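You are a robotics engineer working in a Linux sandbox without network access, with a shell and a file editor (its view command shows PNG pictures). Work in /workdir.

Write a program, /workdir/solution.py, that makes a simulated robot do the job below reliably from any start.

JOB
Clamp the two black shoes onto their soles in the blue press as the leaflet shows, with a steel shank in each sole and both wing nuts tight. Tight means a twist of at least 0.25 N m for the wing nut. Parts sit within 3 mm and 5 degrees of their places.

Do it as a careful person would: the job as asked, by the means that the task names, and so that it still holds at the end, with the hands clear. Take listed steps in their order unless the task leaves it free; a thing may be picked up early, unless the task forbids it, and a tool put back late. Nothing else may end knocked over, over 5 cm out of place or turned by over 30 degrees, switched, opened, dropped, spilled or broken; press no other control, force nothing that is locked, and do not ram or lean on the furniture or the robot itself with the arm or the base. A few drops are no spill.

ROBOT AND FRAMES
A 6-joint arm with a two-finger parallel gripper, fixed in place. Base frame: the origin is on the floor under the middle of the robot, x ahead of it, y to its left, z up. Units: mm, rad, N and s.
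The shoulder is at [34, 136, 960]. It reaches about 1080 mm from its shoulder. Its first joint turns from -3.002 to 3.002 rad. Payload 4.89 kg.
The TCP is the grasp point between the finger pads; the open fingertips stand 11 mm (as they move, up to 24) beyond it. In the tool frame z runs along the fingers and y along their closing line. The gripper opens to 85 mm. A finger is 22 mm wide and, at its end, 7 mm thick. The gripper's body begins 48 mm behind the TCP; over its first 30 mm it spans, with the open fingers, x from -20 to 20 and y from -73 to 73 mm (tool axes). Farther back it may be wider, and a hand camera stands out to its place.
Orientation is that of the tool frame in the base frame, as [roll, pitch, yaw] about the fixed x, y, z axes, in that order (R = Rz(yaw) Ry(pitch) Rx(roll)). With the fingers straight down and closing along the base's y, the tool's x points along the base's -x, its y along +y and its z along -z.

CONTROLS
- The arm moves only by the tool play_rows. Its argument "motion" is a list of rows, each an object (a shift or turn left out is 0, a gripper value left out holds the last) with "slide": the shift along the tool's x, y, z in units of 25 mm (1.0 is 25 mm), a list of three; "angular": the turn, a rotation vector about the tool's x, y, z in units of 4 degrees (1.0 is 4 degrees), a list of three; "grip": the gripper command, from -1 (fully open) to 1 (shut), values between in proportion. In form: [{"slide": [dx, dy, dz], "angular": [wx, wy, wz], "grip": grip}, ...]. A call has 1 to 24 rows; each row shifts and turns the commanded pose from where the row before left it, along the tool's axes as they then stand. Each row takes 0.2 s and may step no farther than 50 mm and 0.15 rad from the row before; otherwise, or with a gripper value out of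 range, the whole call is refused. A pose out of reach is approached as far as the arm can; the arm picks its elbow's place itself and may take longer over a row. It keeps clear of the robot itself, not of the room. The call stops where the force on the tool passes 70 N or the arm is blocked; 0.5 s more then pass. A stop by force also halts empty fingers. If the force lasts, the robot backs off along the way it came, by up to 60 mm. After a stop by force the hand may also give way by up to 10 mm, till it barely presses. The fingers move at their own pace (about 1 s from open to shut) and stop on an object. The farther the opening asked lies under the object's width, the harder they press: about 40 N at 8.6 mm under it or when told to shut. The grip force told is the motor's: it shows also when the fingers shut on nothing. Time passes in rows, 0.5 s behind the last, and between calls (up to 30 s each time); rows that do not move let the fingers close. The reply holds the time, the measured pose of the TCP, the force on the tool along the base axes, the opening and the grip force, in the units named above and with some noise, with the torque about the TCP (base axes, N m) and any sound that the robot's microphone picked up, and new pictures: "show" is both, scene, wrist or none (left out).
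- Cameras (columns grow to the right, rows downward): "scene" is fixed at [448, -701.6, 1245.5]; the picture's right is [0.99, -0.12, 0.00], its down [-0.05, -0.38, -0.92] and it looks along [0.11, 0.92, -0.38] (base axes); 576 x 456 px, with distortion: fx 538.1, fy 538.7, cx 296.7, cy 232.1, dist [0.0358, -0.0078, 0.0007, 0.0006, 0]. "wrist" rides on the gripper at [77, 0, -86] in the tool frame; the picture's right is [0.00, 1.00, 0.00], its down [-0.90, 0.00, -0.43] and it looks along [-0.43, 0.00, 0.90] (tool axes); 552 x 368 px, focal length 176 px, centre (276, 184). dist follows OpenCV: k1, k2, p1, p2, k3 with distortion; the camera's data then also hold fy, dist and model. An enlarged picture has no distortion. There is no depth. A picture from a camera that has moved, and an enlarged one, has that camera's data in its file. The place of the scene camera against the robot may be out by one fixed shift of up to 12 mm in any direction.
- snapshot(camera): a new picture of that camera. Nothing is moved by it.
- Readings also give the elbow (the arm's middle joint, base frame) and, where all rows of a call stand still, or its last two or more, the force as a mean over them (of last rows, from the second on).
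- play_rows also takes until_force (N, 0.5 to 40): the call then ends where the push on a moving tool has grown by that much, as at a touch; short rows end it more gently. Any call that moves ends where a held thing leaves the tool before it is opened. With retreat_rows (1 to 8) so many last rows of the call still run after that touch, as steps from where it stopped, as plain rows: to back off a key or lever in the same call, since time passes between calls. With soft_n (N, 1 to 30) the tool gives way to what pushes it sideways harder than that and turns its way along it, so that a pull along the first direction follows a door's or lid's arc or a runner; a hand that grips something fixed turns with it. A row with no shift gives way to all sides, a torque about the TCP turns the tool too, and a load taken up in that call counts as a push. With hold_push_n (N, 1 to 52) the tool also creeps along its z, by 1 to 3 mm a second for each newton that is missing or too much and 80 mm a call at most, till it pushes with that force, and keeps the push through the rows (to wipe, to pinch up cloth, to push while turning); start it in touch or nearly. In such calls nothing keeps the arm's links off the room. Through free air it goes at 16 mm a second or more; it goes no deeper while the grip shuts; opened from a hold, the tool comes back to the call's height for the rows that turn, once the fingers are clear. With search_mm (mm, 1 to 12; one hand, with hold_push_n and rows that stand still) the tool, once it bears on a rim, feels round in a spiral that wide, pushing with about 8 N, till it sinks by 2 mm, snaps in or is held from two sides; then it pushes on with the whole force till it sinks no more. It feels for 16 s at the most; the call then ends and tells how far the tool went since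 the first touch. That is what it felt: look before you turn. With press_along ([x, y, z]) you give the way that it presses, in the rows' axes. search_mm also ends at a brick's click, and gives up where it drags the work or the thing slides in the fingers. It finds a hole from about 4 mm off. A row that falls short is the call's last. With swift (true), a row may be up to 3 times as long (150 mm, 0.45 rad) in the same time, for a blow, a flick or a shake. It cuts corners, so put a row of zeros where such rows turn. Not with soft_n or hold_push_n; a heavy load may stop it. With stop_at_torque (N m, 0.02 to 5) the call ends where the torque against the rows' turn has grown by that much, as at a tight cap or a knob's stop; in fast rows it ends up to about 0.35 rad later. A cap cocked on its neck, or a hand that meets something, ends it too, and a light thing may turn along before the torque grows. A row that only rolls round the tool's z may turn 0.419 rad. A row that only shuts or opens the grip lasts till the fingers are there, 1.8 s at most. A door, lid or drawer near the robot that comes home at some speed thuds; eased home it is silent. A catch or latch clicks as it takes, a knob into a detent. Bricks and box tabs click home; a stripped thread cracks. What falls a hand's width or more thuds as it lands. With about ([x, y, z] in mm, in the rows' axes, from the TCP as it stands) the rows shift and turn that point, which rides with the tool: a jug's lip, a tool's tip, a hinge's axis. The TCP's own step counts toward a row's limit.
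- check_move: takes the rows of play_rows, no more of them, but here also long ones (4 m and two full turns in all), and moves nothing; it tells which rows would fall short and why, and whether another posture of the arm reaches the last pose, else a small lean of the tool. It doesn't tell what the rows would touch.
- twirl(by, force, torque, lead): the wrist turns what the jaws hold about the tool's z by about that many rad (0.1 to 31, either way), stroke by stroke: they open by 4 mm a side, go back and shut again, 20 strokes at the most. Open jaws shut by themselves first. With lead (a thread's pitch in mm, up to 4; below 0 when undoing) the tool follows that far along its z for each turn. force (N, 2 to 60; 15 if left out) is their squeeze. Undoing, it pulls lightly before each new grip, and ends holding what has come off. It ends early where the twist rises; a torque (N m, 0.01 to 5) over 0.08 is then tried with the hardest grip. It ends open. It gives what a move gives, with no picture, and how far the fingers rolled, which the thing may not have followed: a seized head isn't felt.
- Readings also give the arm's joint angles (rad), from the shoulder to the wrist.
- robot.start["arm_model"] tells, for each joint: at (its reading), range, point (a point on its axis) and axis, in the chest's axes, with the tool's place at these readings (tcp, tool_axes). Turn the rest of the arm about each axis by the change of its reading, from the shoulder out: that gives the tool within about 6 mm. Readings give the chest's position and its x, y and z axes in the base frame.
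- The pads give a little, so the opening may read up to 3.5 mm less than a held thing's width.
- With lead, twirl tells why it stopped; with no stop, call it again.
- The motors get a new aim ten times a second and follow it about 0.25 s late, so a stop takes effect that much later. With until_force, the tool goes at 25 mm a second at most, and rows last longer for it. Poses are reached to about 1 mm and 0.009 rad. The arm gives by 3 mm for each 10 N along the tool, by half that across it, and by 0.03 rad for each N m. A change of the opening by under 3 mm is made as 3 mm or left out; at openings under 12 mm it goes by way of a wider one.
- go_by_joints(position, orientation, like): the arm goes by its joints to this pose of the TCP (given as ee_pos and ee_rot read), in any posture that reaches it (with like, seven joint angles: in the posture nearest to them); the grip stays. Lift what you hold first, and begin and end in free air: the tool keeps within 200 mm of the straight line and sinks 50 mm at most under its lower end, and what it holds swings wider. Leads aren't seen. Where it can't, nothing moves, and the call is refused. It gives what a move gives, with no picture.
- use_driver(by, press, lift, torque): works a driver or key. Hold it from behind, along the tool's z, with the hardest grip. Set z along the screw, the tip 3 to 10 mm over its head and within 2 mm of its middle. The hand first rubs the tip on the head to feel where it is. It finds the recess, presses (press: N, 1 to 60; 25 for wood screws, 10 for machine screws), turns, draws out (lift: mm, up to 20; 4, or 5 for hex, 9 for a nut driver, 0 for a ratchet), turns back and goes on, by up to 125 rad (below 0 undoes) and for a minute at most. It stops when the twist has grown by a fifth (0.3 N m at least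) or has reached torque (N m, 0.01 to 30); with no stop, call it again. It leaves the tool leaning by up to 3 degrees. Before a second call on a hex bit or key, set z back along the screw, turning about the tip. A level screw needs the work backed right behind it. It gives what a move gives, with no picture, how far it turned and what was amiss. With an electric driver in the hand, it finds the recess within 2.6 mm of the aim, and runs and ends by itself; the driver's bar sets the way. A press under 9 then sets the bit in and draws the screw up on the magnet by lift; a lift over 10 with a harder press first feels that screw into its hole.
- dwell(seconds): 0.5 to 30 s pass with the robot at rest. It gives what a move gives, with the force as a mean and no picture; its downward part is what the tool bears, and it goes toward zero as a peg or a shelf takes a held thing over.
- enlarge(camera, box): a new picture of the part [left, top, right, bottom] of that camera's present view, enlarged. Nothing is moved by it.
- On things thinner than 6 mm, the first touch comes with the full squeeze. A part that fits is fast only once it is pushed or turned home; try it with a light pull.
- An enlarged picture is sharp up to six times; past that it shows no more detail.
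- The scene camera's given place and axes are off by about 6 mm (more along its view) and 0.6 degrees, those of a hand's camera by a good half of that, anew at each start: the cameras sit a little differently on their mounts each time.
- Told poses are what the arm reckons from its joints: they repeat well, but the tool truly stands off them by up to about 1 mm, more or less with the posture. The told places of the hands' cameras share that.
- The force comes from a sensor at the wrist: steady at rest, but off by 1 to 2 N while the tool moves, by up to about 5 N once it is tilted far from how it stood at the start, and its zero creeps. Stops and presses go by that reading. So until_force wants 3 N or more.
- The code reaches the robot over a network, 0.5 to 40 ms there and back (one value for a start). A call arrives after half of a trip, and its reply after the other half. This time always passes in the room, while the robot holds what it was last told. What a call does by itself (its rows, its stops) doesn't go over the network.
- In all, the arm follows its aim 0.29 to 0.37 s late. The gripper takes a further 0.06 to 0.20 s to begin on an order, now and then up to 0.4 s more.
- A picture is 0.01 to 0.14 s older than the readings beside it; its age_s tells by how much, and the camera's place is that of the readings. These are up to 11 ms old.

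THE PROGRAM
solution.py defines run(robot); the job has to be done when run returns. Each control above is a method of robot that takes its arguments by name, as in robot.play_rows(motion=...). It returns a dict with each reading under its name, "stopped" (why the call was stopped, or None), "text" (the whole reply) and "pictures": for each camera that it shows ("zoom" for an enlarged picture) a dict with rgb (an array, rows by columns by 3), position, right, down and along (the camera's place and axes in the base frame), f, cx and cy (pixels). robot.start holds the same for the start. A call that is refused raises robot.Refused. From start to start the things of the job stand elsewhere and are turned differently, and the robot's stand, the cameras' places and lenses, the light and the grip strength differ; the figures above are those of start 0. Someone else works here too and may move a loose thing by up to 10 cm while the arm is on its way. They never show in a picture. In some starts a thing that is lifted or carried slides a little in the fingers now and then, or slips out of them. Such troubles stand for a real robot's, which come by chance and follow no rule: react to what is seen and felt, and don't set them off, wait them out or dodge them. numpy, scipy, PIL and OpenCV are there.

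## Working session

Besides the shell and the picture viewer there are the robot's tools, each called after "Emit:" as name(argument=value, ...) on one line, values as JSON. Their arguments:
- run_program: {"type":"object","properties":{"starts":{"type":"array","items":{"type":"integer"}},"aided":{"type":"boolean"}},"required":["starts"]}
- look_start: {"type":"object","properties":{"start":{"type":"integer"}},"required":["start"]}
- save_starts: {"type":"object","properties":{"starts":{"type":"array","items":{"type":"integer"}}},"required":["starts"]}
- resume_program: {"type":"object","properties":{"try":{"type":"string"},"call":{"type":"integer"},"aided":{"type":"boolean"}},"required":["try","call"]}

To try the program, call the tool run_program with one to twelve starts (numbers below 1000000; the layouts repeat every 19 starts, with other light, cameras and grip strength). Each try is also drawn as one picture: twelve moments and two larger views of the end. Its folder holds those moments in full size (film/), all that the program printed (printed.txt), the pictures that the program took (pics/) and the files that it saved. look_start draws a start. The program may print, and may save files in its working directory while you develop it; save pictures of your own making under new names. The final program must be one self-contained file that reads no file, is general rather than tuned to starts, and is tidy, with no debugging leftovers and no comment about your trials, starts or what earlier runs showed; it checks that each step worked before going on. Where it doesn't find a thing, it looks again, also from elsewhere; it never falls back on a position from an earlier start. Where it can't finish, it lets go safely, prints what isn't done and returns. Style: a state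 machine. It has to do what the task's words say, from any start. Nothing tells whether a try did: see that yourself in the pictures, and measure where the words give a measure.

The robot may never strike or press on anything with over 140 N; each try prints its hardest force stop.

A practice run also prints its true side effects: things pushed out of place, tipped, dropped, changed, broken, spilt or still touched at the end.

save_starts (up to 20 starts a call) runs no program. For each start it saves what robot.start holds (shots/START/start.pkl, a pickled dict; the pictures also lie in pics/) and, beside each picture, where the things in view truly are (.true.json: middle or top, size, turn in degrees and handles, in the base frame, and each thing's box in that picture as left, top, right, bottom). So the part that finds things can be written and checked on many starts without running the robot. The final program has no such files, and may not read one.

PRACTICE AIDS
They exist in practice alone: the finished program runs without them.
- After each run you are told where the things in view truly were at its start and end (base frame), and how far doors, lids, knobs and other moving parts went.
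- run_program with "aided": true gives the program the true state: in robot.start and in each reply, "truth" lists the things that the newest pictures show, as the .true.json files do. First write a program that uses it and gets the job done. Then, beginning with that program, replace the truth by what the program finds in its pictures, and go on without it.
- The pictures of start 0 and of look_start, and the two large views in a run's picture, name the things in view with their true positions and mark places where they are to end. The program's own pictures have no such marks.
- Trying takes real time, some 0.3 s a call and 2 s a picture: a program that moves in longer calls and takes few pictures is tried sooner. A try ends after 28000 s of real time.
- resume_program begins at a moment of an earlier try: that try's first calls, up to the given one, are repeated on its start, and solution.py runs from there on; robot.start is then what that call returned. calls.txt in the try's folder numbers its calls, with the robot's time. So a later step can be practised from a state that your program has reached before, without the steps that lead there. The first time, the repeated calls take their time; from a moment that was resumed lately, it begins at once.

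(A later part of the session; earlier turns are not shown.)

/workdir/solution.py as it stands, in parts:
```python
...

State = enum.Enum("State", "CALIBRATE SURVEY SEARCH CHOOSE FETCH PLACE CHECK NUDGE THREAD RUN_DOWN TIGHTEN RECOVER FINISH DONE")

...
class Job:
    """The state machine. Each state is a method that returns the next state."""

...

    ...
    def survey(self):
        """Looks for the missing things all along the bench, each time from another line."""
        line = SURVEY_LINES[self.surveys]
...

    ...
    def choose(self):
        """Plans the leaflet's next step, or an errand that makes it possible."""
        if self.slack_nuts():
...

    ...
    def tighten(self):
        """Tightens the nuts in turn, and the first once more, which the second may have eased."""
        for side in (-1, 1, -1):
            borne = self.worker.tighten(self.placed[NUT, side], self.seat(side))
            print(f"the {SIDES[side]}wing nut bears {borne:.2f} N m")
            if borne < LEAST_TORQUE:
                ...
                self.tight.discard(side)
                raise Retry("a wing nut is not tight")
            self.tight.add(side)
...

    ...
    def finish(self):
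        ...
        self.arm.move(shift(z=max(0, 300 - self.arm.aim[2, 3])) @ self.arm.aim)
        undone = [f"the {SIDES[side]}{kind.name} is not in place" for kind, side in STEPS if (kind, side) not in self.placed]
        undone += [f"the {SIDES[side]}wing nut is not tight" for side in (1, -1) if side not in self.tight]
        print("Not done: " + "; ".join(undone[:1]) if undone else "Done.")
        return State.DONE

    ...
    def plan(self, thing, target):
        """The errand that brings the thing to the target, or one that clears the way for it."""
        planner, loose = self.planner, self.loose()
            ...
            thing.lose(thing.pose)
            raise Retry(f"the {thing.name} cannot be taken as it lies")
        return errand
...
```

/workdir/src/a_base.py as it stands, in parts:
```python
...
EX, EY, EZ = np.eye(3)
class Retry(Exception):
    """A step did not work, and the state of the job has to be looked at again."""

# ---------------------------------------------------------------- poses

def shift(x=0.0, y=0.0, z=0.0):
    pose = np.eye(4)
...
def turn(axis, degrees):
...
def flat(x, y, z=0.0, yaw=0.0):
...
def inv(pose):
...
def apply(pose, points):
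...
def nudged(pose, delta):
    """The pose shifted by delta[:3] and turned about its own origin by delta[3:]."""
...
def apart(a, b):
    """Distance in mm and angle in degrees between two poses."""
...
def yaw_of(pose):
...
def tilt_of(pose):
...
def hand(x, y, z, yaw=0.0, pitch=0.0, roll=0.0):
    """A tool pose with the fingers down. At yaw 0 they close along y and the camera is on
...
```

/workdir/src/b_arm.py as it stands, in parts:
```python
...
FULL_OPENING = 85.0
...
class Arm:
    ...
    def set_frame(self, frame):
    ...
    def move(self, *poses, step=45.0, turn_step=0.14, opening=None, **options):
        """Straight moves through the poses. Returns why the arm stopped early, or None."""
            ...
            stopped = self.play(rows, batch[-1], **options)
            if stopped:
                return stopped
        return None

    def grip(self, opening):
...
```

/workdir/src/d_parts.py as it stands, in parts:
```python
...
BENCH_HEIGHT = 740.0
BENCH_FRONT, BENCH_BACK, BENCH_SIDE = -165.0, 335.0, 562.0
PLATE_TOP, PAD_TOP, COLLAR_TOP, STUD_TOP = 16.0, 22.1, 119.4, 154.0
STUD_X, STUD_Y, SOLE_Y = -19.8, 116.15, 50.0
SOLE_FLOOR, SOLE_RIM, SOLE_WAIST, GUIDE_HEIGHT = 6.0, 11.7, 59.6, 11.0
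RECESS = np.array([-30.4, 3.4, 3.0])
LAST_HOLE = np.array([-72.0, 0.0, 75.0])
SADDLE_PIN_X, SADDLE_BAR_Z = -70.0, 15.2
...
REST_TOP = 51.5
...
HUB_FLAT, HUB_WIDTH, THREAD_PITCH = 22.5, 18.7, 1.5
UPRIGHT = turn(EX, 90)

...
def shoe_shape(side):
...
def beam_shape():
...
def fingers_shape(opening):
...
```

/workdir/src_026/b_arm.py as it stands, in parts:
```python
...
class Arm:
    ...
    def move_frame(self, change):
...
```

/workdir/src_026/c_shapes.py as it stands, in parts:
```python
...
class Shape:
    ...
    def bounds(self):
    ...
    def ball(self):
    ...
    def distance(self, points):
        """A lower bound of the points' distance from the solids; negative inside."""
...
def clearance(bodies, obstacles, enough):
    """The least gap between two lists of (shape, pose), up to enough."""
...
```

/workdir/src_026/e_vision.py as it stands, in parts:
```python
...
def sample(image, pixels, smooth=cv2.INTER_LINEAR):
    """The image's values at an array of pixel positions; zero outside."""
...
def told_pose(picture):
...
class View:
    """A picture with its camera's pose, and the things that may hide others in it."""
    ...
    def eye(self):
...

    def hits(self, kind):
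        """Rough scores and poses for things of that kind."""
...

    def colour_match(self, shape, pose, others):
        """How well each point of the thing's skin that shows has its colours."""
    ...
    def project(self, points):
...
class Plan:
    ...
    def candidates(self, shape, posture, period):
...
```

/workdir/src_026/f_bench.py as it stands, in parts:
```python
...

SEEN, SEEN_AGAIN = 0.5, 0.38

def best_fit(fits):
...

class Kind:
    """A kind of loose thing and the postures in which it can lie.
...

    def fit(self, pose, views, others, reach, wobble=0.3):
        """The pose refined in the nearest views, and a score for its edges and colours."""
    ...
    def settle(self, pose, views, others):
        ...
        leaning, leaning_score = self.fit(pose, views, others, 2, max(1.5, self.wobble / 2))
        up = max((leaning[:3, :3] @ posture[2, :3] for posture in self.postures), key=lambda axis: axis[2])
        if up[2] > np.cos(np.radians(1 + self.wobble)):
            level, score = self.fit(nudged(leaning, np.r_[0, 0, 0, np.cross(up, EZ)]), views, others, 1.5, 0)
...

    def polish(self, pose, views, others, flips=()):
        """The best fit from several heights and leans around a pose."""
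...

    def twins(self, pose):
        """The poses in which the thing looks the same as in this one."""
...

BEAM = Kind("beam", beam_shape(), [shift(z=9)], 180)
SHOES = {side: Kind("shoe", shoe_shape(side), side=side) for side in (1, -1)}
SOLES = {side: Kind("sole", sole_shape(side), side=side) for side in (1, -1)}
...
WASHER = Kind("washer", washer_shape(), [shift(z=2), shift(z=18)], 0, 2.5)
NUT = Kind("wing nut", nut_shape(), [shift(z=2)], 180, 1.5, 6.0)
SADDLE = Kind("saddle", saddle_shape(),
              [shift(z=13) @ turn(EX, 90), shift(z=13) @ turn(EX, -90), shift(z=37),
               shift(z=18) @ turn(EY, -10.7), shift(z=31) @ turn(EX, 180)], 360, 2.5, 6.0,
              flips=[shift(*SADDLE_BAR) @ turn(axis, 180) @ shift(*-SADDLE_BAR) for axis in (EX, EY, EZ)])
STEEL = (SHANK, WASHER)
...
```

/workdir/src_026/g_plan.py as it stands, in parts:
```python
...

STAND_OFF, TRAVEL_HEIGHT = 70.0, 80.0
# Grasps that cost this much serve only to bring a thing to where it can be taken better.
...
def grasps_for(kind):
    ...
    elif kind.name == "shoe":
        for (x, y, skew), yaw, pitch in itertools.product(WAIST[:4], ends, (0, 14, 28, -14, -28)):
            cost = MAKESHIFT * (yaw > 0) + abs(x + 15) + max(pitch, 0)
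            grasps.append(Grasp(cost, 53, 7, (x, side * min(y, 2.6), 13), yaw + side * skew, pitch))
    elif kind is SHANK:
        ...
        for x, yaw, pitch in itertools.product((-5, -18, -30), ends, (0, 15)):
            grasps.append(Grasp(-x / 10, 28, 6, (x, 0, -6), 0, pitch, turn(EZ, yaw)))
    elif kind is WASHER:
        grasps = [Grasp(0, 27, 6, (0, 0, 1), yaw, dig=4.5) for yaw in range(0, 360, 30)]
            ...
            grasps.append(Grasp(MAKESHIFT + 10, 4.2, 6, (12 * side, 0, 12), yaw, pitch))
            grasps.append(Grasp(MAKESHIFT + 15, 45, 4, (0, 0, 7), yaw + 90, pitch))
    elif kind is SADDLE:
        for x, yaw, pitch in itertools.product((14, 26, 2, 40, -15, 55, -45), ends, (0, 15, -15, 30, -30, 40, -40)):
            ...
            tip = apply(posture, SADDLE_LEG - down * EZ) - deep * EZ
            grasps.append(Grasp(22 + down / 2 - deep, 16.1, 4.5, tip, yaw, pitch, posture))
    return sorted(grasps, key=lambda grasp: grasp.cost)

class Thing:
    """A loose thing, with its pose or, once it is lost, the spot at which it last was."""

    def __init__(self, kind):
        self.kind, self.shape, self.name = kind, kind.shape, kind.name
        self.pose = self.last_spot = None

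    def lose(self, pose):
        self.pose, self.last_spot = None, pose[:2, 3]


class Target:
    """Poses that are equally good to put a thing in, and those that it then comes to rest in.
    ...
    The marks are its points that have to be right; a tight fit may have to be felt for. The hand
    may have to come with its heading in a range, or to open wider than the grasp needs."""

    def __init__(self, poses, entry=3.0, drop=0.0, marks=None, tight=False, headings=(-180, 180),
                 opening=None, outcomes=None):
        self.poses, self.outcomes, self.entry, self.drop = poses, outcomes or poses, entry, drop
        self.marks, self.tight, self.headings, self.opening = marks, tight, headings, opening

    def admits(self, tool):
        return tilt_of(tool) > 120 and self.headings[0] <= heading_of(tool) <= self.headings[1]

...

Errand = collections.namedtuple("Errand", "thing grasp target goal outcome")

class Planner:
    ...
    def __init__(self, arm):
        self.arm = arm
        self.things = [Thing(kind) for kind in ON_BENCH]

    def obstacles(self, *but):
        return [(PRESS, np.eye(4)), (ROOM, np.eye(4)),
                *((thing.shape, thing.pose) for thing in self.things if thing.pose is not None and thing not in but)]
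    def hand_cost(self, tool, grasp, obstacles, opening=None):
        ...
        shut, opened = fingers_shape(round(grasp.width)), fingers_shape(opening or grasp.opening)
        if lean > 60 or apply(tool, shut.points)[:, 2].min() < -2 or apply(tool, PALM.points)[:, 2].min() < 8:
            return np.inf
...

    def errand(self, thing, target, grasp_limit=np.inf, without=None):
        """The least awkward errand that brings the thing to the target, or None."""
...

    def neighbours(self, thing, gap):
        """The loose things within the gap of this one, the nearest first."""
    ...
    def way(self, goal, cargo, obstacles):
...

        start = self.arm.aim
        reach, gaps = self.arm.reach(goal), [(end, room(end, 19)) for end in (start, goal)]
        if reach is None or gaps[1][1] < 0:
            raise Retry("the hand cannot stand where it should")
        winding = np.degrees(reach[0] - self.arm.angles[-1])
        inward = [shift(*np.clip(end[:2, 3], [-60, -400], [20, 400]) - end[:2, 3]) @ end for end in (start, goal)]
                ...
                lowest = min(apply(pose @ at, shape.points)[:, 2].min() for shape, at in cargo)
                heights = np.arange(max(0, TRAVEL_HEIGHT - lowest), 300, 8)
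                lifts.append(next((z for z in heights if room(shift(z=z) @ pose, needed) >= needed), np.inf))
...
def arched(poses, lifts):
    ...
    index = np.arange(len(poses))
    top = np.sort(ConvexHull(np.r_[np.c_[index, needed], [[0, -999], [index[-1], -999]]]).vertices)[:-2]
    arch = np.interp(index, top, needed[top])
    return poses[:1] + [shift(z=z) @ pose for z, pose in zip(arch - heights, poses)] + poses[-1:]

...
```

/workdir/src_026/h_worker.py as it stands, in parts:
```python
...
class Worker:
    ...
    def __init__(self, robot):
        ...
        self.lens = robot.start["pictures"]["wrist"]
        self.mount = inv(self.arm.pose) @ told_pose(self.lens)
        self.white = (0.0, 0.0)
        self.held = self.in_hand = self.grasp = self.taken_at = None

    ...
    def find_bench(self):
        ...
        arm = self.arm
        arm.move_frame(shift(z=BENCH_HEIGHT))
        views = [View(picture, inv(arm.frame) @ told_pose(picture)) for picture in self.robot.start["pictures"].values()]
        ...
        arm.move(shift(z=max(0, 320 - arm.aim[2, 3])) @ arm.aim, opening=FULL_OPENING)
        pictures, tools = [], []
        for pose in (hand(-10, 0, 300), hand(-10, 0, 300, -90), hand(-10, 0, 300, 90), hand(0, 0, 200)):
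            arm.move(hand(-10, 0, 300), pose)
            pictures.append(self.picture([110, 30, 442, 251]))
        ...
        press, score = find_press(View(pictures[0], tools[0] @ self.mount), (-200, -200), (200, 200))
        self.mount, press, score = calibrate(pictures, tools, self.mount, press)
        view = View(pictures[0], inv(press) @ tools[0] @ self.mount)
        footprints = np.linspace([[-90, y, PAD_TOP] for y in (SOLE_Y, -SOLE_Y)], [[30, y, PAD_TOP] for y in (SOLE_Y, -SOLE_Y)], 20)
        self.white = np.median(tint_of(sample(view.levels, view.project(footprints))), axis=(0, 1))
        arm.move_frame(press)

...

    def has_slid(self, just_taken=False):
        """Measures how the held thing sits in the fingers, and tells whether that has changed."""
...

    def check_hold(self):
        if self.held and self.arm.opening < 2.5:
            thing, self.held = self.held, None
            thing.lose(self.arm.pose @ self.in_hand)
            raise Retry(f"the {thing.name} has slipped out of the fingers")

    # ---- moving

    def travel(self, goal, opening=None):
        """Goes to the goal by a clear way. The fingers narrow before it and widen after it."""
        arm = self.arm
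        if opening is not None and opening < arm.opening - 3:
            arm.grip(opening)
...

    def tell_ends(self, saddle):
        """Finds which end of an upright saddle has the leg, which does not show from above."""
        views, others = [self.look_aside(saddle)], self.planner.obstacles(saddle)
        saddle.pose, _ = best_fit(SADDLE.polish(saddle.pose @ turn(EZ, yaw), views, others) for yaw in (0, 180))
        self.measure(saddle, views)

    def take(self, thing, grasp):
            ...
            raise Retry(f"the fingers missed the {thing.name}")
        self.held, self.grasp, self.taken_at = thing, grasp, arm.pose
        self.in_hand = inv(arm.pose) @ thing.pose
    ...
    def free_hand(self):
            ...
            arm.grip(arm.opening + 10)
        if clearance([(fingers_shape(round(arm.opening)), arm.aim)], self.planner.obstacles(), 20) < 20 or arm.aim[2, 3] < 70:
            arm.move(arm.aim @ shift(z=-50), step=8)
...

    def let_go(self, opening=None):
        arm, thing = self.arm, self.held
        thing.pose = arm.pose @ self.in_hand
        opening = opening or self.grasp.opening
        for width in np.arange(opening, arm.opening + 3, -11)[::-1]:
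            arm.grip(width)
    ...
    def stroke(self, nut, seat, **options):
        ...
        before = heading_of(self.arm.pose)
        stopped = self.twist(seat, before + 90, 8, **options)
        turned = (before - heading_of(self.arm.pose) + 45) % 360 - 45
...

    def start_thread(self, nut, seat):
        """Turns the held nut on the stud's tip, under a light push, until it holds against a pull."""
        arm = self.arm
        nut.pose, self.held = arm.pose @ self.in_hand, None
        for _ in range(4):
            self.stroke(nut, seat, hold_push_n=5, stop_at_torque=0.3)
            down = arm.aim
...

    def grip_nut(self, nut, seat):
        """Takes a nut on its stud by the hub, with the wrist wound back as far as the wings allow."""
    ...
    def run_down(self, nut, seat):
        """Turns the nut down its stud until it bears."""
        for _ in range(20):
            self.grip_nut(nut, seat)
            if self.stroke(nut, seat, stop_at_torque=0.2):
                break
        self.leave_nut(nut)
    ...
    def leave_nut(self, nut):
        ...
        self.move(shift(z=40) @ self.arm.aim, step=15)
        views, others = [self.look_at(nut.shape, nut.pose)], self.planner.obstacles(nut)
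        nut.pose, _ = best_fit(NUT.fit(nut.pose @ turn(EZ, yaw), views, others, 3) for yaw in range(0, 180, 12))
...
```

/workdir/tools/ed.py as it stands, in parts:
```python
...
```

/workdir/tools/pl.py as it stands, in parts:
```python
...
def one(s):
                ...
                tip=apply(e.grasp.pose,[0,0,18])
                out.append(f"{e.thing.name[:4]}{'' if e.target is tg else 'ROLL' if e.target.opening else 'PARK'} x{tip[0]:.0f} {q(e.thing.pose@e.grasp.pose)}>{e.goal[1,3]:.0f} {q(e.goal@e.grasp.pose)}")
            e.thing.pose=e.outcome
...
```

```bash
cd /workdir && cat > /tmp/e.py <<'E'
exec(open('/workdir/tools/ed.py').read())
# ---- vision
between('e','    def hits(self, kind):','    def colour_match','''    def hits(self, kind, levels):
        """Rough scores and poses for things of that kind, lying ready or fallen onto one of the levels."""
        plan, likeness = self.plan(kind.cell), self.likeness(kind.shape.tints)
        postures = [*kind.postures, *(shift(z=level) @ landing for level in levels for landing in kind.landings)]
        return [(score * (0.4 + 0.6 * sample(likeness, self.project(apply(pose, kind.shape.skin))).mean()), pose)
                for posture in postures for score, pose in plan.candidates(kind.shape, posture, kind.period)[:20]]

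''')
# ---- kinds
between('f','class Kind:','    def fit(','''def grounded(shape, pose):
    """The pose raised or lowered until the shape touches the bench top."""
    return shift(z=-apply(pose, shape.points)[:, 2].min()) @ pose


class Kind:
    """A kind of loose thing, the postures in which it lies ready, and the rolls with which it may land.

    It looks the same after a turn by period about its z; cell is the size of its details, and
    wobble how many degrees it may lean out of a posture. After the flips it looks much the same."""

    def __init__(self, name, shape, postures=(np.eye(4),), period=360, cell=4.0, wobble=1.0, side=0,
                 flips=(), rolls=(0,)):
        self.name, self.shape, self.side, self.flips = name, shape, side, flips
        self.postures, self.period, self.cell, self.wobble = postures, period, cell, wobble
        self.landings = [grounded(shape, turn(EX, roll)) for roll in rolls]

''')
sub('f','for posture in self.postures), key=lambda axis: axis[2])','for posture in self.postures), key=lambda axis: axis[2])')
sub('f','''        up = max((leaning[:3, :3] @ posture[2, :3] for posture in self.postures), key=lambda axis: axis[2])
''','''        up = leaning[:3, :3] @ self.resting(leaning)[2, :3]
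''')
between('f','    def polish(','    def twins(','''    def polish(self, pose, views, others, flips=(), wobble=0.0):
        """The best fit from several places and leans around a pose."""
        wobble, length = max(wobble, self.wobble), self.shape.ball[1]
        starts = [shift(z=z) @ pose for z in (0, -5, 5)] + [pose @ shift(x) for x in (-10, 10) if length > 30]
        pose, score = best_fit(self.fit(start, views, others, 4) for start in starts)
        pose, score = best_fit([(pose, score), *(self.fit(pose @ flip, views, others, 4) for flip in flips)])
        leans = [0 * EX, *(sign * pose[:3, axis] for sign in (1, -1) for axis in range(3) if abs(pose[2, axis]) < 0.7)]
        leaning, leaning_score = best_fit(
            self.fit(nudged(pose, np.r_[0, 0, 0, np.radians(1.3 * wobble) * lean]), views, others, 3, wobble)
            for lean in (leans if wobble > 3 else leans[:1]))
        return (leaning, leaning_score) if leaning_score > score + 0.012 else (pose, score)

    def search(self, views, others, levels=(), guesses=()):
        """The likeliest pose anywhere in the views, and its score. With levels, the thing may have fallen."""
        def taken(pose):
            skin = apply(pose, self.shape.skin)
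            return any(np.mean(shape.distance(apply(inv(at), skin)) < (5 if shape is self.shape else -4)) > 0.25
                       for shape, at in others)

        tried, most = [], 24 if levels else 10
        for _, pose in sorted((hit for view in views for hit in view.hits(self, levels)), key=lambda hit: -hit[0]):
            if len(tried) < most and not any(self.offset(pose, other) < 4 for other in tried) and not taken(pose):
                tried.append(pose)
        fits = [self.fit(pose, views, others, 6) for pose in [*tried, *guesses]]
        fits = sorted((fit for fit in fits if not taken(fit[0])), key=lambda fit: -fit[1])
        return best_fit(self.polish(pose, views, others, self.flips, 10 * bool(levels))
                        for pose, score in fits[:most // 5] if score > 0.25)

    def resting(self, pose):
        """The posture nearest to the pose, on the bench top."""
        return grounded(self.shape, max([*self.postures, *self.landings], key=lambda posture: pose[2, :3] @ posture[2, :3]))

''')
sub('f','beam_shape(), [shift(z=9)], 180)','beam_shape(), [shift(z=9)], 180, rolls=(0, 90))')
sub('f','shoe_shape(side), side=side)','shoe_shape(side), side=side, rolls=(0, 118, -110))')
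sub('f','180, 1.5, 6.0)','180, 1.5, 6.0, rolls=(0, 90, -90, 127, -127, 180))')
sub('f','360, 2.5, 6.0,\n','360, 2.5, 6.0, rolls=(90, -90, 180),\n')

# ---- planning
sub('g','STAND_OFF, TRAVEL_HEIGHT = 70.0, 80.0','STAND_OFF = 70.0')
sub('g','''        for (x, y, skew), yaw, pitch in itertools.product(WAIST[:4], ends, (0, 14, 28, -14, -28)):
            cost = MAKESHIFT * (yaw > 0) + abs(x + 15) + max(pitch, 0)
''','''        for (x, y, skew), yaw, pitch in itertools.product(WAIST[:3], ends, (0, 14, 28, -14, -28)):
            cost = MAKESHIFT * (yaw > 0 or x < -25) + abs(x + 15) + max(pitch, 0)
''')
sub('g','''            grasps.append(Grasp(-x / 10, 28, 6, (x, 0, -6), 0, pitch, turn(EZ, yaw)))
''','''            grasps.append(Grasp(-x / 5, 28, 6, (x, 0, -6), 0, pitch, turn(EZ, yaw)))
            grasps.append(Grasp(-x / 5, 18, 6, (x, 0, -6), 0, pitch, turn(EZ, yaw) @ turn(EX, 90)))
''')
sub('g','''            grasps.append(Grasp(MAKESHIFT + 15, 45, 4, (0, 0, 7), yaw + 90, pitch))
''','''            grasps.append(Grasp(MAKESHIFT + 15, WING_SPAN, 4, (0, 0, 7), yaw + 90, pitch))
        for landing, yaw, pitch in itertools.product(kind.landings[1:], (90, -90), (0, 20, -20, 42, -42, -52)):
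            low_corner = np.sign(yaw * pitch) * min(abs(pitch) / 5, 11 * np.cos(np.radians(pitch)))
            tip = apply(landing, WING_TIP_Z * EZ) * EY + [0, low_corner, 1.5]
            grasps.append(Grasp(MAKESHIFT + 20, WING_SPAN, 4, tip, yaw, pitch, landing, dig=1))
''')
sub('g','Grasp(22 + down / 2 - deep, 16.1','Grasp(MAKESHIFT + 10 + down / 2 - deep, 16.1')
between('g','class Thing:','class Target:','''class Thing:
    """A loose thing, with its pose or, while it is lost, the pose near which to look for it."""

    def __init__(self, kind):
        self.kind, self.shape, self.name = kind, kind.shape, kind.name
        self.pose = self.hint = None

    def lose(self, hint):
        self.pose, self.hint = None, hint


''')
sub('g','''may have to come with its heading in a range, or to open wider than the grasp needs."""''','''may have to come with its heading in a range, or to open wider than the grasp needs. For a
    makeshift target, any grasp will do."""''')
sub('g','opening=None, outcomes=None):','opening=None, outcomes=None, makeshift=False):')
sub('g','''self.opening = marks, tight, headings, opening
''','''self.opening = marks, tight, headings, opening
        self.grasp_limit = np.inf if makeshift else MAKESHIFT
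''')
sub('g','"thing grasp target goal outcome")','"thing grasp target goal outcome cost")')
sub('g','''for kind in ON_BENCH]

''','''for kind in ON_BENCH]
        self.failures = collections.Counter()

''')
sub('g','if lean > 60 or','if lean > 54 or')
sub('g','tilt_of(tool) > 120 and','tilt_of(tool) > 126 and')
between('g','    def errand(','    def neighbours(','''    def errand(self, thing, target, without=None, start=None):
        """The least awkward errand that brings the thing to the target, or None."""
        obstacles, least, best = self.obstacles(thing, without), np.inf, None
        start = thing.pose if start is None else start
        for grasp in grasps_for(thing.kind):
            if grasp.cost >= min(least, target.grasp_limit):
                break
            goals = [pair for pair in zip(target.poses, target.outcomes) if target.admits(pair[0] @ grasp.pose)]
            if not goals:
                continue
            taking = grasp.cost + 3 * self.failures[grasp] + self.hand_cost(start @ grasp.pose, grasp, obstacles)
            for goal, outcome in goals:
                carrying = taking + apart(start, goal)[0] / 150
                if carrying < least:
                    tool = shift(z=target.drop) @ goal @ grasp.pose
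                    cost = carrying + self.hand_cost(tool, grasp, obstacles, target.opening)
                    if cost < least:
                        least, best = cost, Errand(thing, grasp, target, goal, outcome, cost)
        return best

    def free_spots(self, thing, posture, obstacles):
        """Places on the bench top, near the thing and with room all round for it in that posture."""
        spots, distinct = [], []
        for x, y, yaw in itertools.product(range(-100, 121, 20), range(-500, 501, 20), range(0, 360, 90)):
            spot = flat(x, y, 0, yaw)
            if apply(spot @ posture, thing.shape.points)[:, 0].min() > BENCH_FRONT + 30:
                room = clearance([(thing.shape, spot @ posture)], obstacles, 35)
                spots.append((room - apart(spot, thing.pose)[0] / 40, room, spot))
        for _, room, spot in sorted(spots, key=lambda spot: -spot[0]):
            if room > 6 and len(distinct) < 40 and all(sum(apart(spot, other)) > 35 for other in distinct):
                distinct.append(spot)
        return distinct

    def parking(self, thing):
        """A target that takes the thing out of the way."""
        posture = thing.kind.resting(thing.pose)
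        return Target([spot @ posture for spot in self.free_spots(thing, posture, self.obstacles())[:12]], makeshift=True)

    def stopover(self, thing, onward):
        """A target on the bench top from which the thing can well be brought to the onward target."""
        posture = thing.kind.resting(thing.pose)
        poses = (spot @ posture for spot in self.free_spots(thing, posture, self.obstacles(thing)))
        trips = []
        for pose in poses:
            second = self.errand(thing, onward, start=pose)
            first = second and self.errand(thing, Target([pose], makeshift=True))
            if first:
                trips.append((first.cost + 2 * second.cost + len(trips), pose))
            if len(trips) == 5:
                break
        return Target([pose for _, pose in sorted(trips, key=lambda trip: trip[0])[:1]], makeshift=True)

''')
sub('g','''        start = self.arm.aim
        reach, gaps''','''        start = self.arm.aim
        shoes_about = any(thing.name == "shoe" and (thing.pose is None or thing.pose[2, 3] < PLATE_TOP)
                          for thing in self.things)
        floor = 80 if shoes_about or len(cargo) == 1 else 35
        reach, gaps''')
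sub('g','max(0, TRAVEL_HEIGHT - lowest)','max(0, floor - lowest)')
between('g','    top = np.sort(ConvexHull','    return poses[:1]','''    ramps = np.max(needed - 14 * np.abs(index[:, None] - index), axis=1)
    arch = np.minimum(np.maximum.accumulate(ramps), np.maximum.accumulate(ramps[::-1])[::-1])
''')

# ---- worker
sub('h','self.grasp = self.taken_at = None','self.grasp = self.taken_at = self.taken_width = None')
between('h','        arm.move_frame(shift(z=BENCH_HEIGHT))','        pictures, tools = [], []','''        arm.set_frame(shift(z=BENCH_HEIGHT))
        pictures = [self.robot.snapshot(camera=camera)["pictures"][camera] for camera in ("scene", "wrist")]
        views = [View(picture, inv(arm.frame) @ told_pose(picture)) for picture in pictures]
        press, score = best_fit(find_press(view, (-300, -700), (1100, 1100)) for view in views)
        print("press", score)
        if score < SEEN_AGAIN:
            raise Retry("the press is not in sight")
        arm.set_frame(arm.frame @ flat(*press[:2, 3], 0, yaw_of(press)))
        self.move(shift(z=max(0, 320 - arm.aim[2, 3])) @ arm.aim, opening=FULL_OPENING)
''')
sub('h','            arm.move(hand(-10, 0, 300), pose)','            self.move(hand(-10, 0, 300), pose)')
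sub('h','''        self.mount, press, score = calibrate(pictures, tools, self.mount, press)
''','''        print("press", score)
        if score < SEEN_AGAIN:
            raise Retry("the press is not where it seemed to be")
        mount, press, score = calibrate(pictures, tools, self.mount, press)
        print("press", score)
        if score < SEEN_AGAIN:
            raise Retry("the pictures of the press do not agree")
        self.mount = mount
''')
between('h','        arm.move_frame(press)','    def has_slid(','''        arm.set_frame(arm.frame @ press)

    def look_from(self, station):
        self.travel(self.planner.within_reach(station), FULL_OPENING)
        return self.look([96, 0, 456, 240])

    def survey(self, things, line, levels):
        """Looks for the things all along the bench. Doubtful finds are noted for a closer look."""
        views = [self.look_from(hand(line, y, 275)) for y in range(-450, 451, 150)]
        for thing in things:
            thing.pose, score = thing.kind.search(views, self.planner.obstacles(thing), levels)
            if score < SEEN or levels:
                thing.lose(thing.pose)

    def look_for(self, thing, levels):
        """Looks for a lost thing near its hint, first widely and then closely."""
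        hint, thing.hint, others = thing.hint, None, self.planner.obstacles(thing)
        x, y = np.clip(hint[:2, 3], [-60, -400], [130, 390])
        views = [self.look_from(hand(x, y + aside, 260)) for aside in (-70, 70)]
        below = [shift(z=-fall) @ hint for fall in np.arange(0, hint[2, 3] + 10, 10)]
        pose, score = thing.kind.search(views, others, levels, below)
        if pose is not None:
            x, y = np.clip(pose[:2, 3] + [30, 0], [-60, -410], [130, 400])
            views = []
            for aside in (60, -60):
                self.travel(self.planner.within_reach(hand(x, y + aside, 200)))
                views.append(self.look_at(thing.shape, pose, 30))
            pose, score = thing.kind.search(views, others, levels, [pose])
        thing.pose = pose if score > SEEN_CLOSELY else None

    def measure(self, thing, views, rough=False):
        others, pose = self.planner.obstacles(thing), thing.pose
        if rough and thing.kind is NUT and tilt_of(pose) < 45:
            pose, _ = best_fit(NUT.fit(pose @ turn(EZ, yaw), views, others, 3) for yaw in range(-84, 90, 12))
        if rough:
            pose, _ = thing.kind.polish(pose, views, others)
        pose, score = thing.kind.settle(pose, views, others)
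        if score < SEEN_AGAIN:
            thing.lose(thing.pose)
            raise Retry(f"the {thing.name} is not where it should be")
        thing.pose = pose

''')
sub('f','SEEN, SEEN_AGAIN = 0.5, 0.38','''# The scores from which a thing counts as found: in a survey, in a close search, and where it is expected.
SEEN, SEEN_CLOSELY, SEEN_AGAIN = 0.5, 0.44, 0.38''')
between('h','    def check_hold(self):','    # ---- moving','''    def check_hold(self):
        arm, thing = self.arm, self.held
        if thing and arm.opening < 2.5:
            self.held = None
            thing.lose(arm.pose @ self.in_hand)
            raise Dropped(f"the {thing.name} has slipped out of the fingers")
        if thing and abs(arm.opening - self.taken_width) > 6:
            self.taken_width = arm.opening
            self.in_hand = inv(arm.pose) @ shift(z=-25) @ arm.pose @ self.in_hand
            raise Retry(f"the {thing.name} has nearly slipped out of the fingers")

''')
sub('a','''

# ---------------------------------------------------------------- poses''','''

class Dropped(Retry):
    """A thing has fallen, and may have moved others."""


# ---------------------------------------------------------------- poses''')
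sub('h','''        if stopped:
            raise Retry(f"the arm stopped''','''        if stopped:
            self.arm.rest()
            self.check_hold()
            raise Retry(f"the arm stopped''')
sub('h','''        saddle.pose, _ = best_fit(SADDLE.polish(saddle.pose @ turn(EZ, yaw), views, others) for yaw in (0, 180))
''','''        saddle.pose, _ = SADDLE.polish(saddle.pose, views, others, [turn(EZ, 180)])
''')
sub('h','self.held, self.grasp, self.taken_at = thing, grasp, arm.pose','self.held, self.grasp, self.taken_at, self.taken_width = thing, grasp, arm.pose, arm.opening')
between('h','        if clearance([(fingers_shape(round(arm.opening)), arm.aim)]','    def let_go(','''        if clearance([(fingers_shape(round(arm.opening)), arm.aim)], self.planner.obstacles(), 20) < 20:
            arm.move(arm.aim @ shift(z=-30), step=8)
        arm.move(shift(z=max(0, 200 - arm.aim[2, 3])) @ arm.aim, step=20)

    def put_back(self):
        """Lowers the held thing where it was taken or, failing that, where the hand is, and lets it go."""
        arm, thing = self.arm, self.held
        hangs = max(0, -apply(self.taken_at @ self.in_hand, thing.shape.points)[:, 2].min())
        try:
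            self.travel(shift(z=30 + hangs) @ self.taken_at)
            arm.move(self.taken_at, step=4, until_force=10)
        except Dropped:
            raise
        except Retry:
            arm.move(shift(z=25 - arm.aim[2, 3]) @ arm.aim, step=4, until_force=7)
        thing.lose(arm.pose @ inv(self.taken_at) @ thing.pose)
        self.let_go()

''')
sub('h','''        arm, thing = self.arm, self.held
        thing.pose = arm.pose @ self.in_hand
        opening = opening or self.grasp.opening
''','''        arm, opening = self.arm, opening or self.grasp.opening
''')
between('h','    def start_thread(','    def grip_nut(','''    def start_thread(self, nut, seat):
        """Gives the held nut its first turn on the stud's tip, under a light push."""
        nut.pose, self.held = self.arm.pose @ self.in_hand, None
        self.stroke(nut, seat, hold_push_n=5)

''')
sub('h','stopped = self.twist(seat, before + 90, 8, **options)','stopped = self.twist(seat, before + 90, 8, stop_at_torque=0.22, **options)')
sub('h','''        for _ in range(20):
            self.grip_nut(nut, seat)
            if self.stroke(nut, seat, stop_at_torque=0.2):
''','''        for options in [{"hold_push_n": 5}] + [{}] * 18:
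            self.grip_nut(nut, seat)
            if self.stroke(nut, seat, **options):
''')
between('h','        views, others = [self.look_at(nut.shape, nut.pose)], self.planner.obstacles(nut)',None,'''        self.measure(nut, [self.look_at(nut.shape, nut.pose)], rough=True)
''')
E
python3 /tmp/e.py && cat > src/i_job.py <<'E'


# ---------------------------------------------------------------- the job

SIDES = {1: "left ", -1: "right ", 0: ""}
# The leaflet's steps, each a kind of thing and the side of the press that it goes to.
STEPS = [(SOLES[1], 1), (SOLES[-1], -1), (SHANK, 1), (SHANK, -1), (SHOES[1], 1), (SHOES[-1], -1),
         (SADDLE, 1), (SADDLE, -1), (BEAM, 0), (WASHER, 1), (WASHER, -1), (NUT, 1), (NUT, -1)]
SURVEY_LINES = (55, 125, -20)
MOST_TROUBLES, MOST_ERRANDS = 15, 12

State = enum.Enum("State", "CALIBRATE SURVEY SEARCH CHOOSE FETCH PLACE CHECK NUDGE THREAD RUN_DOWN TIGHTEN "
                           "RECOVER FINISH DONE")


def sits_well(kind, miss):
    """Whether a thing that misses its target by this pose needs no more moving."""
    if kind is NUT:
        return np.linalg.norm(miss[:2, 3]) < 4 and abs(miss[2, 3] + 5) < 9 and tilt_of(miss) < 12
    rise = np.max(np.abs(miss[2, :2]) * np.ptp(kind.shape.bounds, axis=0)[:2])
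    level = rise < (1.6 if kind in STEEL else 6) and miss[2, 2] > 0
    straight = abs(yaw_of(miss)) < 3.5 or kind is WASHER
    return level and straight and np.linalg.norm(miss[:3, 3]) < 2.2


class Job:
    """The state machine. Each state is a method that returns the next state."""

    def __init__(self, robot):
        self.robot, self.worker = robot, Worker(robot)
        self.arm, self.planner, self.things = self.worker.arm, self.worker.planner, self.worker.things
        self.placed, self.snug, self.tight = {}, set(), set()
        self.handled = []
        self.errand = self.step = None
        self.calibrated = False
        self.progress = self.troubles = self.surveys = self.errands = 0

    def run(self):
        state = State.CALIBRATE
        while state is not State.DONE:
            try:
                state = getattr(self, state.name.lower())()
            except (Retry, self.robot.Refused) as trouble:
                print(f"{state.name}: {trouble}")
                self.note(trouble, state)
                state = State.RECOVER if self.troubles < MOST_TROUBLES else State.FINISH

    def note(self, trouble, state):
        """Counts the trouble against the step and the grasp. A fall casts doubt on the uppermost parts."""
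        self.troubles += 1
        if isinstance(trouble, Dropped):
            for sides in ((1, 0), (-1, 0)):
                self.handled += [thing for (_, side), thing in self.placed.items() if side in sides][-1:]
        elif state in (State.FETCH, State.PLACE):
            self.planner.failures[self.errand.grasp] += 1

    # ---- states

    def calibrate(self):
        self.worker.find_bench()
        self.calibrated = True
        return State.SURVEY

    def survey(self):
        """Looks for the missing things all along the bench, each time from another line."""
        missing = [thing for thing in self.things if thing.pose is None]
        line = SURVEY_LINES[self.surveys]
        self.surveys += 1
        self.worker.survey(missing, line, self.levels() if missing != self.things else ())
        return State.SEARCH

    def search(self):
        for thing in self.things:
            if thing.hint is not None:
                self.worker.look_for(thing, self.levels())
        return State.CHOOSE

    def choose(self):
        """Plans the leaflet's next step, or an errand that makes it possible."""
        if self.slack_nuts():
            return State.RUN_DOWN
        step = next((step for step in STEPS if step not in self.placed), None)
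        if step is None:
            return State.TIGHTEN
        target, (kind, _) = self.target_of(*step), step
        spare = sorted((thing for thing in self.loose() if thing.kind is kind),
                       key=lambda thing: apart(thing.pose, target.poses[0])[0])
        if spare and sits_well(kind, target.miss(spare[0])):
            self.finish_step(step, spare[0])
            return State.CHOOSE
        missing = any(thing.kind is kind and thing.pose is None for thing in self.things)
        if missing and self.surveys < len(SURVEY_LINES):
            return State.SURVEY
        self.errands += 1
        if not spare or self.errands > MOST_ERRANDS:
            return State.FINISH
        thing, miss = spare[0], target.miss(spare[0])
        if kind is SHANK and np.all(np.abs(miss[:3, 3]) < [12, 1.5, 3]) and self.errands % 3:
            self.errand = Errand(thing, None, target, thing.pose @ inv(miss), thing.pose @ inv(miss), 0)
            return State.NUDGE
        self.errand = self.plan(thing, target)
        self.step = step if self.errand.target is target else None
        return State.FETCH

    def fetch(self):
        self.handled.append(self.errand.thing)
        self.worker.take(self.errand.thing, self.errand.grasp)
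        return State.PLACE

    def place(self):
        errand = self.errand
        self.worker.set_down(errand.target, errand.goal)
        if self.step and errand.thing.kind is NUT:
            return State.THREAD
        errand.thing.pose = errand.outcome
        self.worker.let_go(errand.target.opening)
        return State.CHECK

    def check(self):
        """Measures how the things that were handled or may have been hit lie now."""
        while self.handled:
            thing = self.handled.pop()
            if thing.pose is not None and thing not in self.handled:
                self.worker.inspect(thing)
        return State.SEARCH

    def nudge(self):
        self.handled.append(self.errand.thing)
        self.worker.nudge(self.errand.thing, self.errand.goal)
        return State.CHECK

    def thread(self):
        self.worker.start_thread(self.errand.thing, self.seat(self.step[1]))
        self.finish_step(self.step, self.errand.thing)
        return State.RUN_DOWN

    def run_down(self):
        for side in self.slack_nuts():
            self.handled = [self.placed[NUT, side]]
            self.worker.run_down(self.placed[NUT, side], self.seat(side))
            self.handled = []
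            self.snug.add(side)
        return State.CHOOSE

    def tighten(self):
        """Tightens the nuts in turn, and the first once more, which the second may have eased."""
        for side in (-1, 1, -1):
            self.handled = [self.placed[NUT, side]]
            self.tight.discard(side)
            borne = self.worker.tighten(self.placed[NUT, side], self.seat(side))
            print(f"the {SIDES[side]}wing nut bears {borne:.2f} N m")
            if borne < LEAST_TORQUE:
                self.snug.discard(side)
                raise Retry("a wing nut is not tight")
            self.tight.add(side)
        return State.FINISH

    def recover(self):
        """Frees the hand. What was being handled no longer counts as placed until it is seen to be."""
        if not self.calibrated:
            self.worker.step_aside(self.troubles)
            return State.CALIBRATE
        self.placed = {step: thing for step, thing in self.placed.items() if thing not in self.handled}
        self.worker.free_hand()
        return State.CHECK

    def finish(self):
        with contextlib.suppress(Retry, self.robot.Refused):
            self.worker.free_hand()
        self.arm.move(shift(z=max(0, 300 - self.arm.aim[2, 3])) @ self.arm.aim)
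        undone = [f"the {SIDES[side]}{kind.name} is not in place" for kind, side in STEPS if (kind, side) not in self.placed]
        undone += [f"the {SIDES[side]}wing nut is not tight" for side in (1, -1) if side not in self.tight]
        print("Not done: " + "; ".join(undone) if undone else "Done.")
        return State.DONE

    # ---- what goes where

    def finish_step(self, step, thing):
        self.placed[step] = thing
        if len(self.placed) > self.progress:
            self.progress = len(self.placed)
            self.troubles = self.surveys = self.errands = 0
            self.planner.failures.clear()

    def slack_nuts(self):
        return [side for kind, side in self.placed if kind is NUT and side not in self.snug]

    def loose(self):
        return [thing for thing in self.things if thing.pose is not None and thing not in self.placed.values()]

    def levels(self):
        """The heights of the surfaces on which a fallen thing may lie."""
        return (0, PAD_TOP - 2, BEAM_TOP) if self.progress > STEPS.index((BEAM, 0)) else (0, PAD_TOP - 2)

    def seat(self, side):
        return shift(STUD_X, side * STUD_Y, BEAM_TOP + 2)

    def target_of(self, kind, side):
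        if kind.name == "sole":
            return Target([shift(0, side * SOLE_Y, PAD_TOP)], GUIDE_HEIGHT)
        if kind is SHANK or kind.name == "shoe":
            sole = self.placed[SOLES[side], side].pose
            sole = flat(*sole[:2, 3], PAD_TOP, yaw_of(sole))
            if kind is SHANK:
                return Target(kind.twins(sole @ shift(*RECESS * [1, side, 1])), 2, drop=5)
            return Target([sole @ shift(z=SOLE_FLOOR)], 7)
        if kind is SADDLE:
            hole = apply(self.placed[SHOES[side], side].pose, LAST_HOLE)
            return Target([shift(*hole - [SADDLE_PIN_X, 0, SADDLE_BAR_Z])], 18,
                          marks=[[SADDLE_PIN_X, 0, 0]], tight=True)
        if kind is BEAM:
            return Target(kind.twins(flat(STUD_X, 0, BEAM_TOP - 9, 90)), STUD_TOP - COLLAR_TOP, tight=True)
        if kind is WASHER:
            return Target(kind.twins(self.seat(side) @ shift(z=-2)), 17, drop=5, marks=[[0, 0, 0]], tight=True)
        on_tip = flat(STUD_X, side * STUD_Y, STUD_TOP - 5, 90 + HUB_FLAT)
        return Target(kind.twins(on_tip), 5, marks=[[0, 0, 0]], tight=True, headings=(0, 180))

    def rolled_onto_rest(self, thing):
        """A target from which a saddle or the beam, held on its side, rights itself on a free rest."""
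        half_width, bottom = thing.shape.bounds[1, 1], SADDLE_BAR_Z if thing.kind is SADDLE else thing.shape.bounds[0, 2]
        rests = [rest for rest in self.loose() if rest.kind is REST]
        poses, outcomes = [], []
        for rest, yaw, x, side in itertools.product(rests, (0, 180), (0, 9), (1, -1)):
            edge = shift(0, side * half_width, bottom)
            upright = rest.pose @ flat(0, 0, REST_TOP - bottom, yaw) @ shift(x)
            rolled = upright @ edge @ turn(EX, -45 * side) @ inv(edge)
            if clearance([(thing.shape, rolled), (thing.shape, upright)], self.planner.obstacles(thing, rest), 4) >= 4:
                poses.append(rolled)
                outcomes.append(upright)
        return Target(poses, opening=70, outcomes=outcomes)

    def rolled_onto_bench(self, thing):
        """A target from which a fallen thing, let go aslant, tips into a better posture."""
        roll = np.degrees(np.arctan2(*thing.pose[2, 1:3]))
        rolls = [(np.sign(roll) * 34, 0)] if abs(roll) < 150 else [(130, 90), (-130, -90)]
        poses, outcomes = [], []
        for aslant, tipped in rolls:
            aslant, tipped = (grounded(thing.shape, turn(EX, angle)) for angle in (aslant, tipped))
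            for spot in self.planner.free_spots(thing, tipped, self.planner.obstacles(thing)):
                poses.append(spot @ aslant)
                outcomes.append(spot @ tipped)
        return Target(poses, outcomes=outcomes, opening=55, makeshift=True)

    def plan(self, thing, target):
        """The errand that brings the thing to the target, or one that clears the way for it."""
        planner, loose = self.planner, self.loose()
        if tilt_of(thing.pose) > 45:
            on_rest = thing.kind in (SADDLE, BEAM) and tilt_of(thing.pose) < 150
            target = self.rolled_onto_rest(thing) if on_rest else self.rolled_onto_bench(thing)

        def options():
            for load in planner.loads_on(thing):
                if load in loose:
                    yield planner.errand(load, planner.parking(load))
            yield planner.errand(thing, target)
            yield planner.errand(thing, planner.stopover(thing, target))
            for other in planner.neighbours(thing, 60):
                if other in loose and planner.errand(thing, target, without=other):
                    yield planner.errand(other, planner.parking(other))
            aside = planner.parking(thing)
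            yield planner.errand(thing, aside)
            for other in planner.neighbours(thing, 60):
                if other in loose and planner.errand(thing, aside, without=other):
                    yield planner.errand(other, planner.parking(other))

        errand = next(filter(None, options()), None)
        if errand is None:
            thing.lose(thing.pose)
            raise Retry(f"the {thing.name} cannot be taken as it lies")
        return errand


def run(robot):
    Job(robot).run()
E
cat > /tmp/e.py <<'E'
exec(open('/workdir/tools/ed.py').read())
sub('d','PLATE_TOP, PAD_TOP, COLLAR_TOP, STUD_TOP = 16.0, 22.1, 119.4, 154.0','PLATE_TOP, PAD_TOP, COLLAR_TOP, BEAM_TOP, STUD_TOP = 16.0, 22.1, 119.4, 137.9, 154.0')
sub('d','UPRIGHT = turn(EX, 90)','WING_SPAN, WING_TIP_Z = 45.0, 18.2\nUPRIGHT = turn(EX, 90)')
sub('h','    def tell_ends(','''    def inspect(self, thing):
        """Measures a thing from above and from its side."""
        x, y, z = thing.pose[:3, 3]
        if np.linalg.norm(apply(inv(self.arm.aim), [x, y, z]) - 90 * EZ) > 95:
            self.travel(self.planner.within_reach(hand(min(x, 120), np.clip(y, -470, 460), max(z + 80, 185))), FULL_OPENING)
        self.measure(thing, [self.look_at(thing.shape, thing.pose), self.look_aside(thing)], rough=True)

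    def tell_ends(''')
sub('h','    def look_from(','''    def step_aside(self, count):
        """Moves the hand to another place beside the one it started at, to look from there."""
        self.arm.set_frame(np.eye(4))
        self.move(turn(EZ, 8 * (count % 3 + 1) * (-1) ** count) @ self.home)

    def look_from(''')
sub('h','''        self.mount = inv(self.arm.pose) @ told_pose(self.lens)
''','''        self.home = self.arm.pose
        self.mount = inv(self.home) @ told_pose(self.lens)
''')
sub('tools/pl.py',"'ROLL' if e.target.opening else 'PARK'","'ROLL' if e.target.opening else 'PARK'")
E
python3 /tmp/e.py; bash tools/mk.sh; nproc; time python3 tools/pl.py
```

```text
1 _bench
  File "<string>", line 1983, in call
AttributeError: 'R' object has no attribute 'snapshot'

2
0 19s wingPARK x-1 0,14,-58>-180 0,14,-23 | saddPARK x76 0,-15,78>380 0,-14,-90 | saddROLL x14 0,0,180>441 45,0,0 | saddROLL x-47 7,-15,7>-458 -46,-11,15
1 7s wingPARK x-12 11,7,46>-180 0,0,0 | shoe x-23 0,-28,2>-50 0,-28,-2 | saddROLL x-47 1,15,-7>441 46,10,11 | saddROLL x29 -7,28,168>-460 -49,21,-11
2 7s wingPARK x-1 0,2,-83>-180 0,14,-23 | saddROLL x0 1,15,5>440 46,10,11 | saddROLL x-1 -1,-30,-7>-441 -49,-21,22
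3 19s wingPARK x12 1,0,-35>340 0,0,90 | sole x-48 -1,-13,4>50 0,-12,4 | sole x-48 1,-12,-4>-50 0,-12,-4 | saddPARK x76 0,-22,75>360 0,-21,90 | saddROLL x14 0,0,0>441 45,0,0 | saddROLL x14 -1,0,105>-441 45,0,-180
4 17s sole x-48 -1,-12,4>50 0,-12,4 | sole x-48 1,-12,-4>-50 0,-12,-4 | saddPARK x76 0,-22,86>380 0,-21,90 | saddROLL x14 0,0,0>441 -45,0,180 | saddROLL x14 0,0,8>-441 -45,0,0
5 26s shoe x-23 1,-28,2>50 0,-28,2 | shoe x-23 0,-28,-1>-50 0,-28,-2 | saddPARK x76 -3,20,-131>360 0,21,-90 | saddROLL x12 0,15,180>441 46,10,11 | saddROLL x12 0,-15,-11>-441 -46,-11,11 | wingPARK x0 0,-26,73>360 0,-26,0
6 24s sole x-48 -1,-12,4>50 0,-12,4 | sole x-48 1,-12,-4>-50 0,-12,-4 | saddPARK x76 0,1,88>360 0,-7,90 | saddROLL x12 0,15,0>452 46,10,5 | saddROLL x14 -1,0,32>-441 -45,0,0 | wingPARK x12 0,0,83>240 0,0,90
7 21s shoe x-23 1,-28,2>50 0,-28,2 | shoe x-23 0,-28,-2>-50 0,-28,-2 | saddPARK x76 -1,3,84>340 0,0,90 | saddROLL x14 0,0,0>434 45,0,8 | saddROLL x12 -1,-15,0>-441 -46,-11,11 | wingPARK x-3 0,-26,84>360 0,-26,112
8 12s wingPARK x-12 1,0,-42>240 0,0,0 | shoe x-23 0,-28,-3>-50 0,-28,-2 | none | none | wingPARK x-3 0,-26,96>-200 0,-26,158
9 16s sole x-48 -1,-12,6>50 0,-12,4 | wingPARK x0 0,0,-88>-180 0,0,22 | saddROLL x12 -2,12,164>488 46,11,2 | saddROLL x14 0,0,69>-441 45,0,180 | wingPARK x14 0,14,90>-240 0,14,0
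10 34s wingPARK x-0 -4,-12,94>-180 0,0,-22 | shoe x-23 1,-28,5>50 0,-28,2 | shoePARK x-14 0,14,-1>-320 0,14,0 | saddPARK x76 0,-15,82>360 0,-14,90 | saddROLL x12 0,15,0>441 46,10,11 | saddROLL x14 -6,0,-76>-441 -45,0,0 | wingPARK x1 0,14,22>-200 0,14,22
11 9s saddROLL x0 1,15,-85>-441 46,11,-169 | wingPARK x-12 0,0,-50>-240 0,0,180
12 14s wingPARK x-1 0,-14,126>500 0,-14,68 | wingPARK x0 0,0,4>-180 0,0,22 | shoe x-23 0,-28,-4>-50 0,-28,-2 | wingPARK x-1 0,-14,68>360 0,-14,68
13 18s wingPARK x-12 0,0,-27>340 0,0,0 | shoe x-23 1,-28,-2>50 0,-28,2 | shoe x-23 0,-28,-3>-50 0,-28,-2 | saddPARK x76 0,-1,91>360 0,-7,90 | saddROLL x14 0,0,0>441 45,0,0
14 6s wingPARK x-0 0,0,55>460 0,0,-22 | shoe x-23 1,-28,0>50 0,-28,2 | saddROLL x-15 -2,1,-170>-440 -45,0,0
15 6s wingPARK x0 0,0,-75>-180 0,0,22 | shoe x-23 1,-28,1>50 0,-28,2 | shoe x-23 0,-28,-2>-50 0,-28,-2
16 2s saddROLL x14 -1,-1,-14>-440 -45,0,0
17 11s wingPARK x0 0,0,10>-180 0,0,22 | shoe x-23 1,-28,2>50 0,-28,2 | wingPARK x-3 0,-26,53>420 0,-26,22
18 8s saddROLL x11 1,30,-41>441 49,20,22 | saddROLL x16 -7,13,179>-457 -46,10,-9 | wingPARK x-3 0,-26,122>360 0,-26,67
real	2m18.748s
user	4m33.271s
sys	0m0.168s
```

```bash
cd /workdir && cat > /tmp/a.py <<'E'
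import glob,re
for f in sorted(glob.glob('/workdir/runs/02[3-6]*/log.txt')):
    cur=None
    for l in open(f):
        w=l.split()
        if 'TAKE' in l:
            if cur: print(*cur)
            cur=None
            if 'TAKE shoe' in l:
                i=w.index('tool');dx=float(w[i+1])-float(w[3]);cur=[f.split('/')[3],f'dx {dx:.0f} pitch {w[i+5]}']
                if float(w[i+5])>20: cur=None
        elif cur:
            m=re.search(r' ff (\d\d)',l)
            if m and len(cur)==2: cur.append('ff'+m[1])
            if ('held' in l or 'SLID' in l) and 'tilt' in l: cur.append(w[-1])
E
python3 /tmp/a.py
```

```text
023_start12 dx -32 pitch -27.9 ff20 1 0 0
023_start12 dx -32 pitch -28.0 ff20 0 3 3 3
025_start102 dx -39 pitch -13.7 ff37 0 0 1
025_start96 dx -32 pitch -28.2 ff28 1 4 1
026_start100 dx -48 pitch 0.0 ff24 10 12
026_start100 dx -48 pitch 0.1 ff24 0 1 3 3 3
026_start100 dx -32 pitch -27.8 ff24 0 0 0
026_start102 dx -32 pitch -27.8
026_start102 dx -32 pitch -27.9 ff35 0 0 0
026_start102 dx -32 pitch -28.1 ff36 0 0 0
026_start105 dx -32 pitch -28.0 ff28 0 0 1 1
026_start105 dx -48 pitch 0.1 ff29 10 12
026_start105 dx -48 pitch 0.0 ff28 10
026_start108 dx -53 pitch -14.1 ff27 10 5 2
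026_start108 dx -32 pitch -28.0 ff28 0 0 0
```

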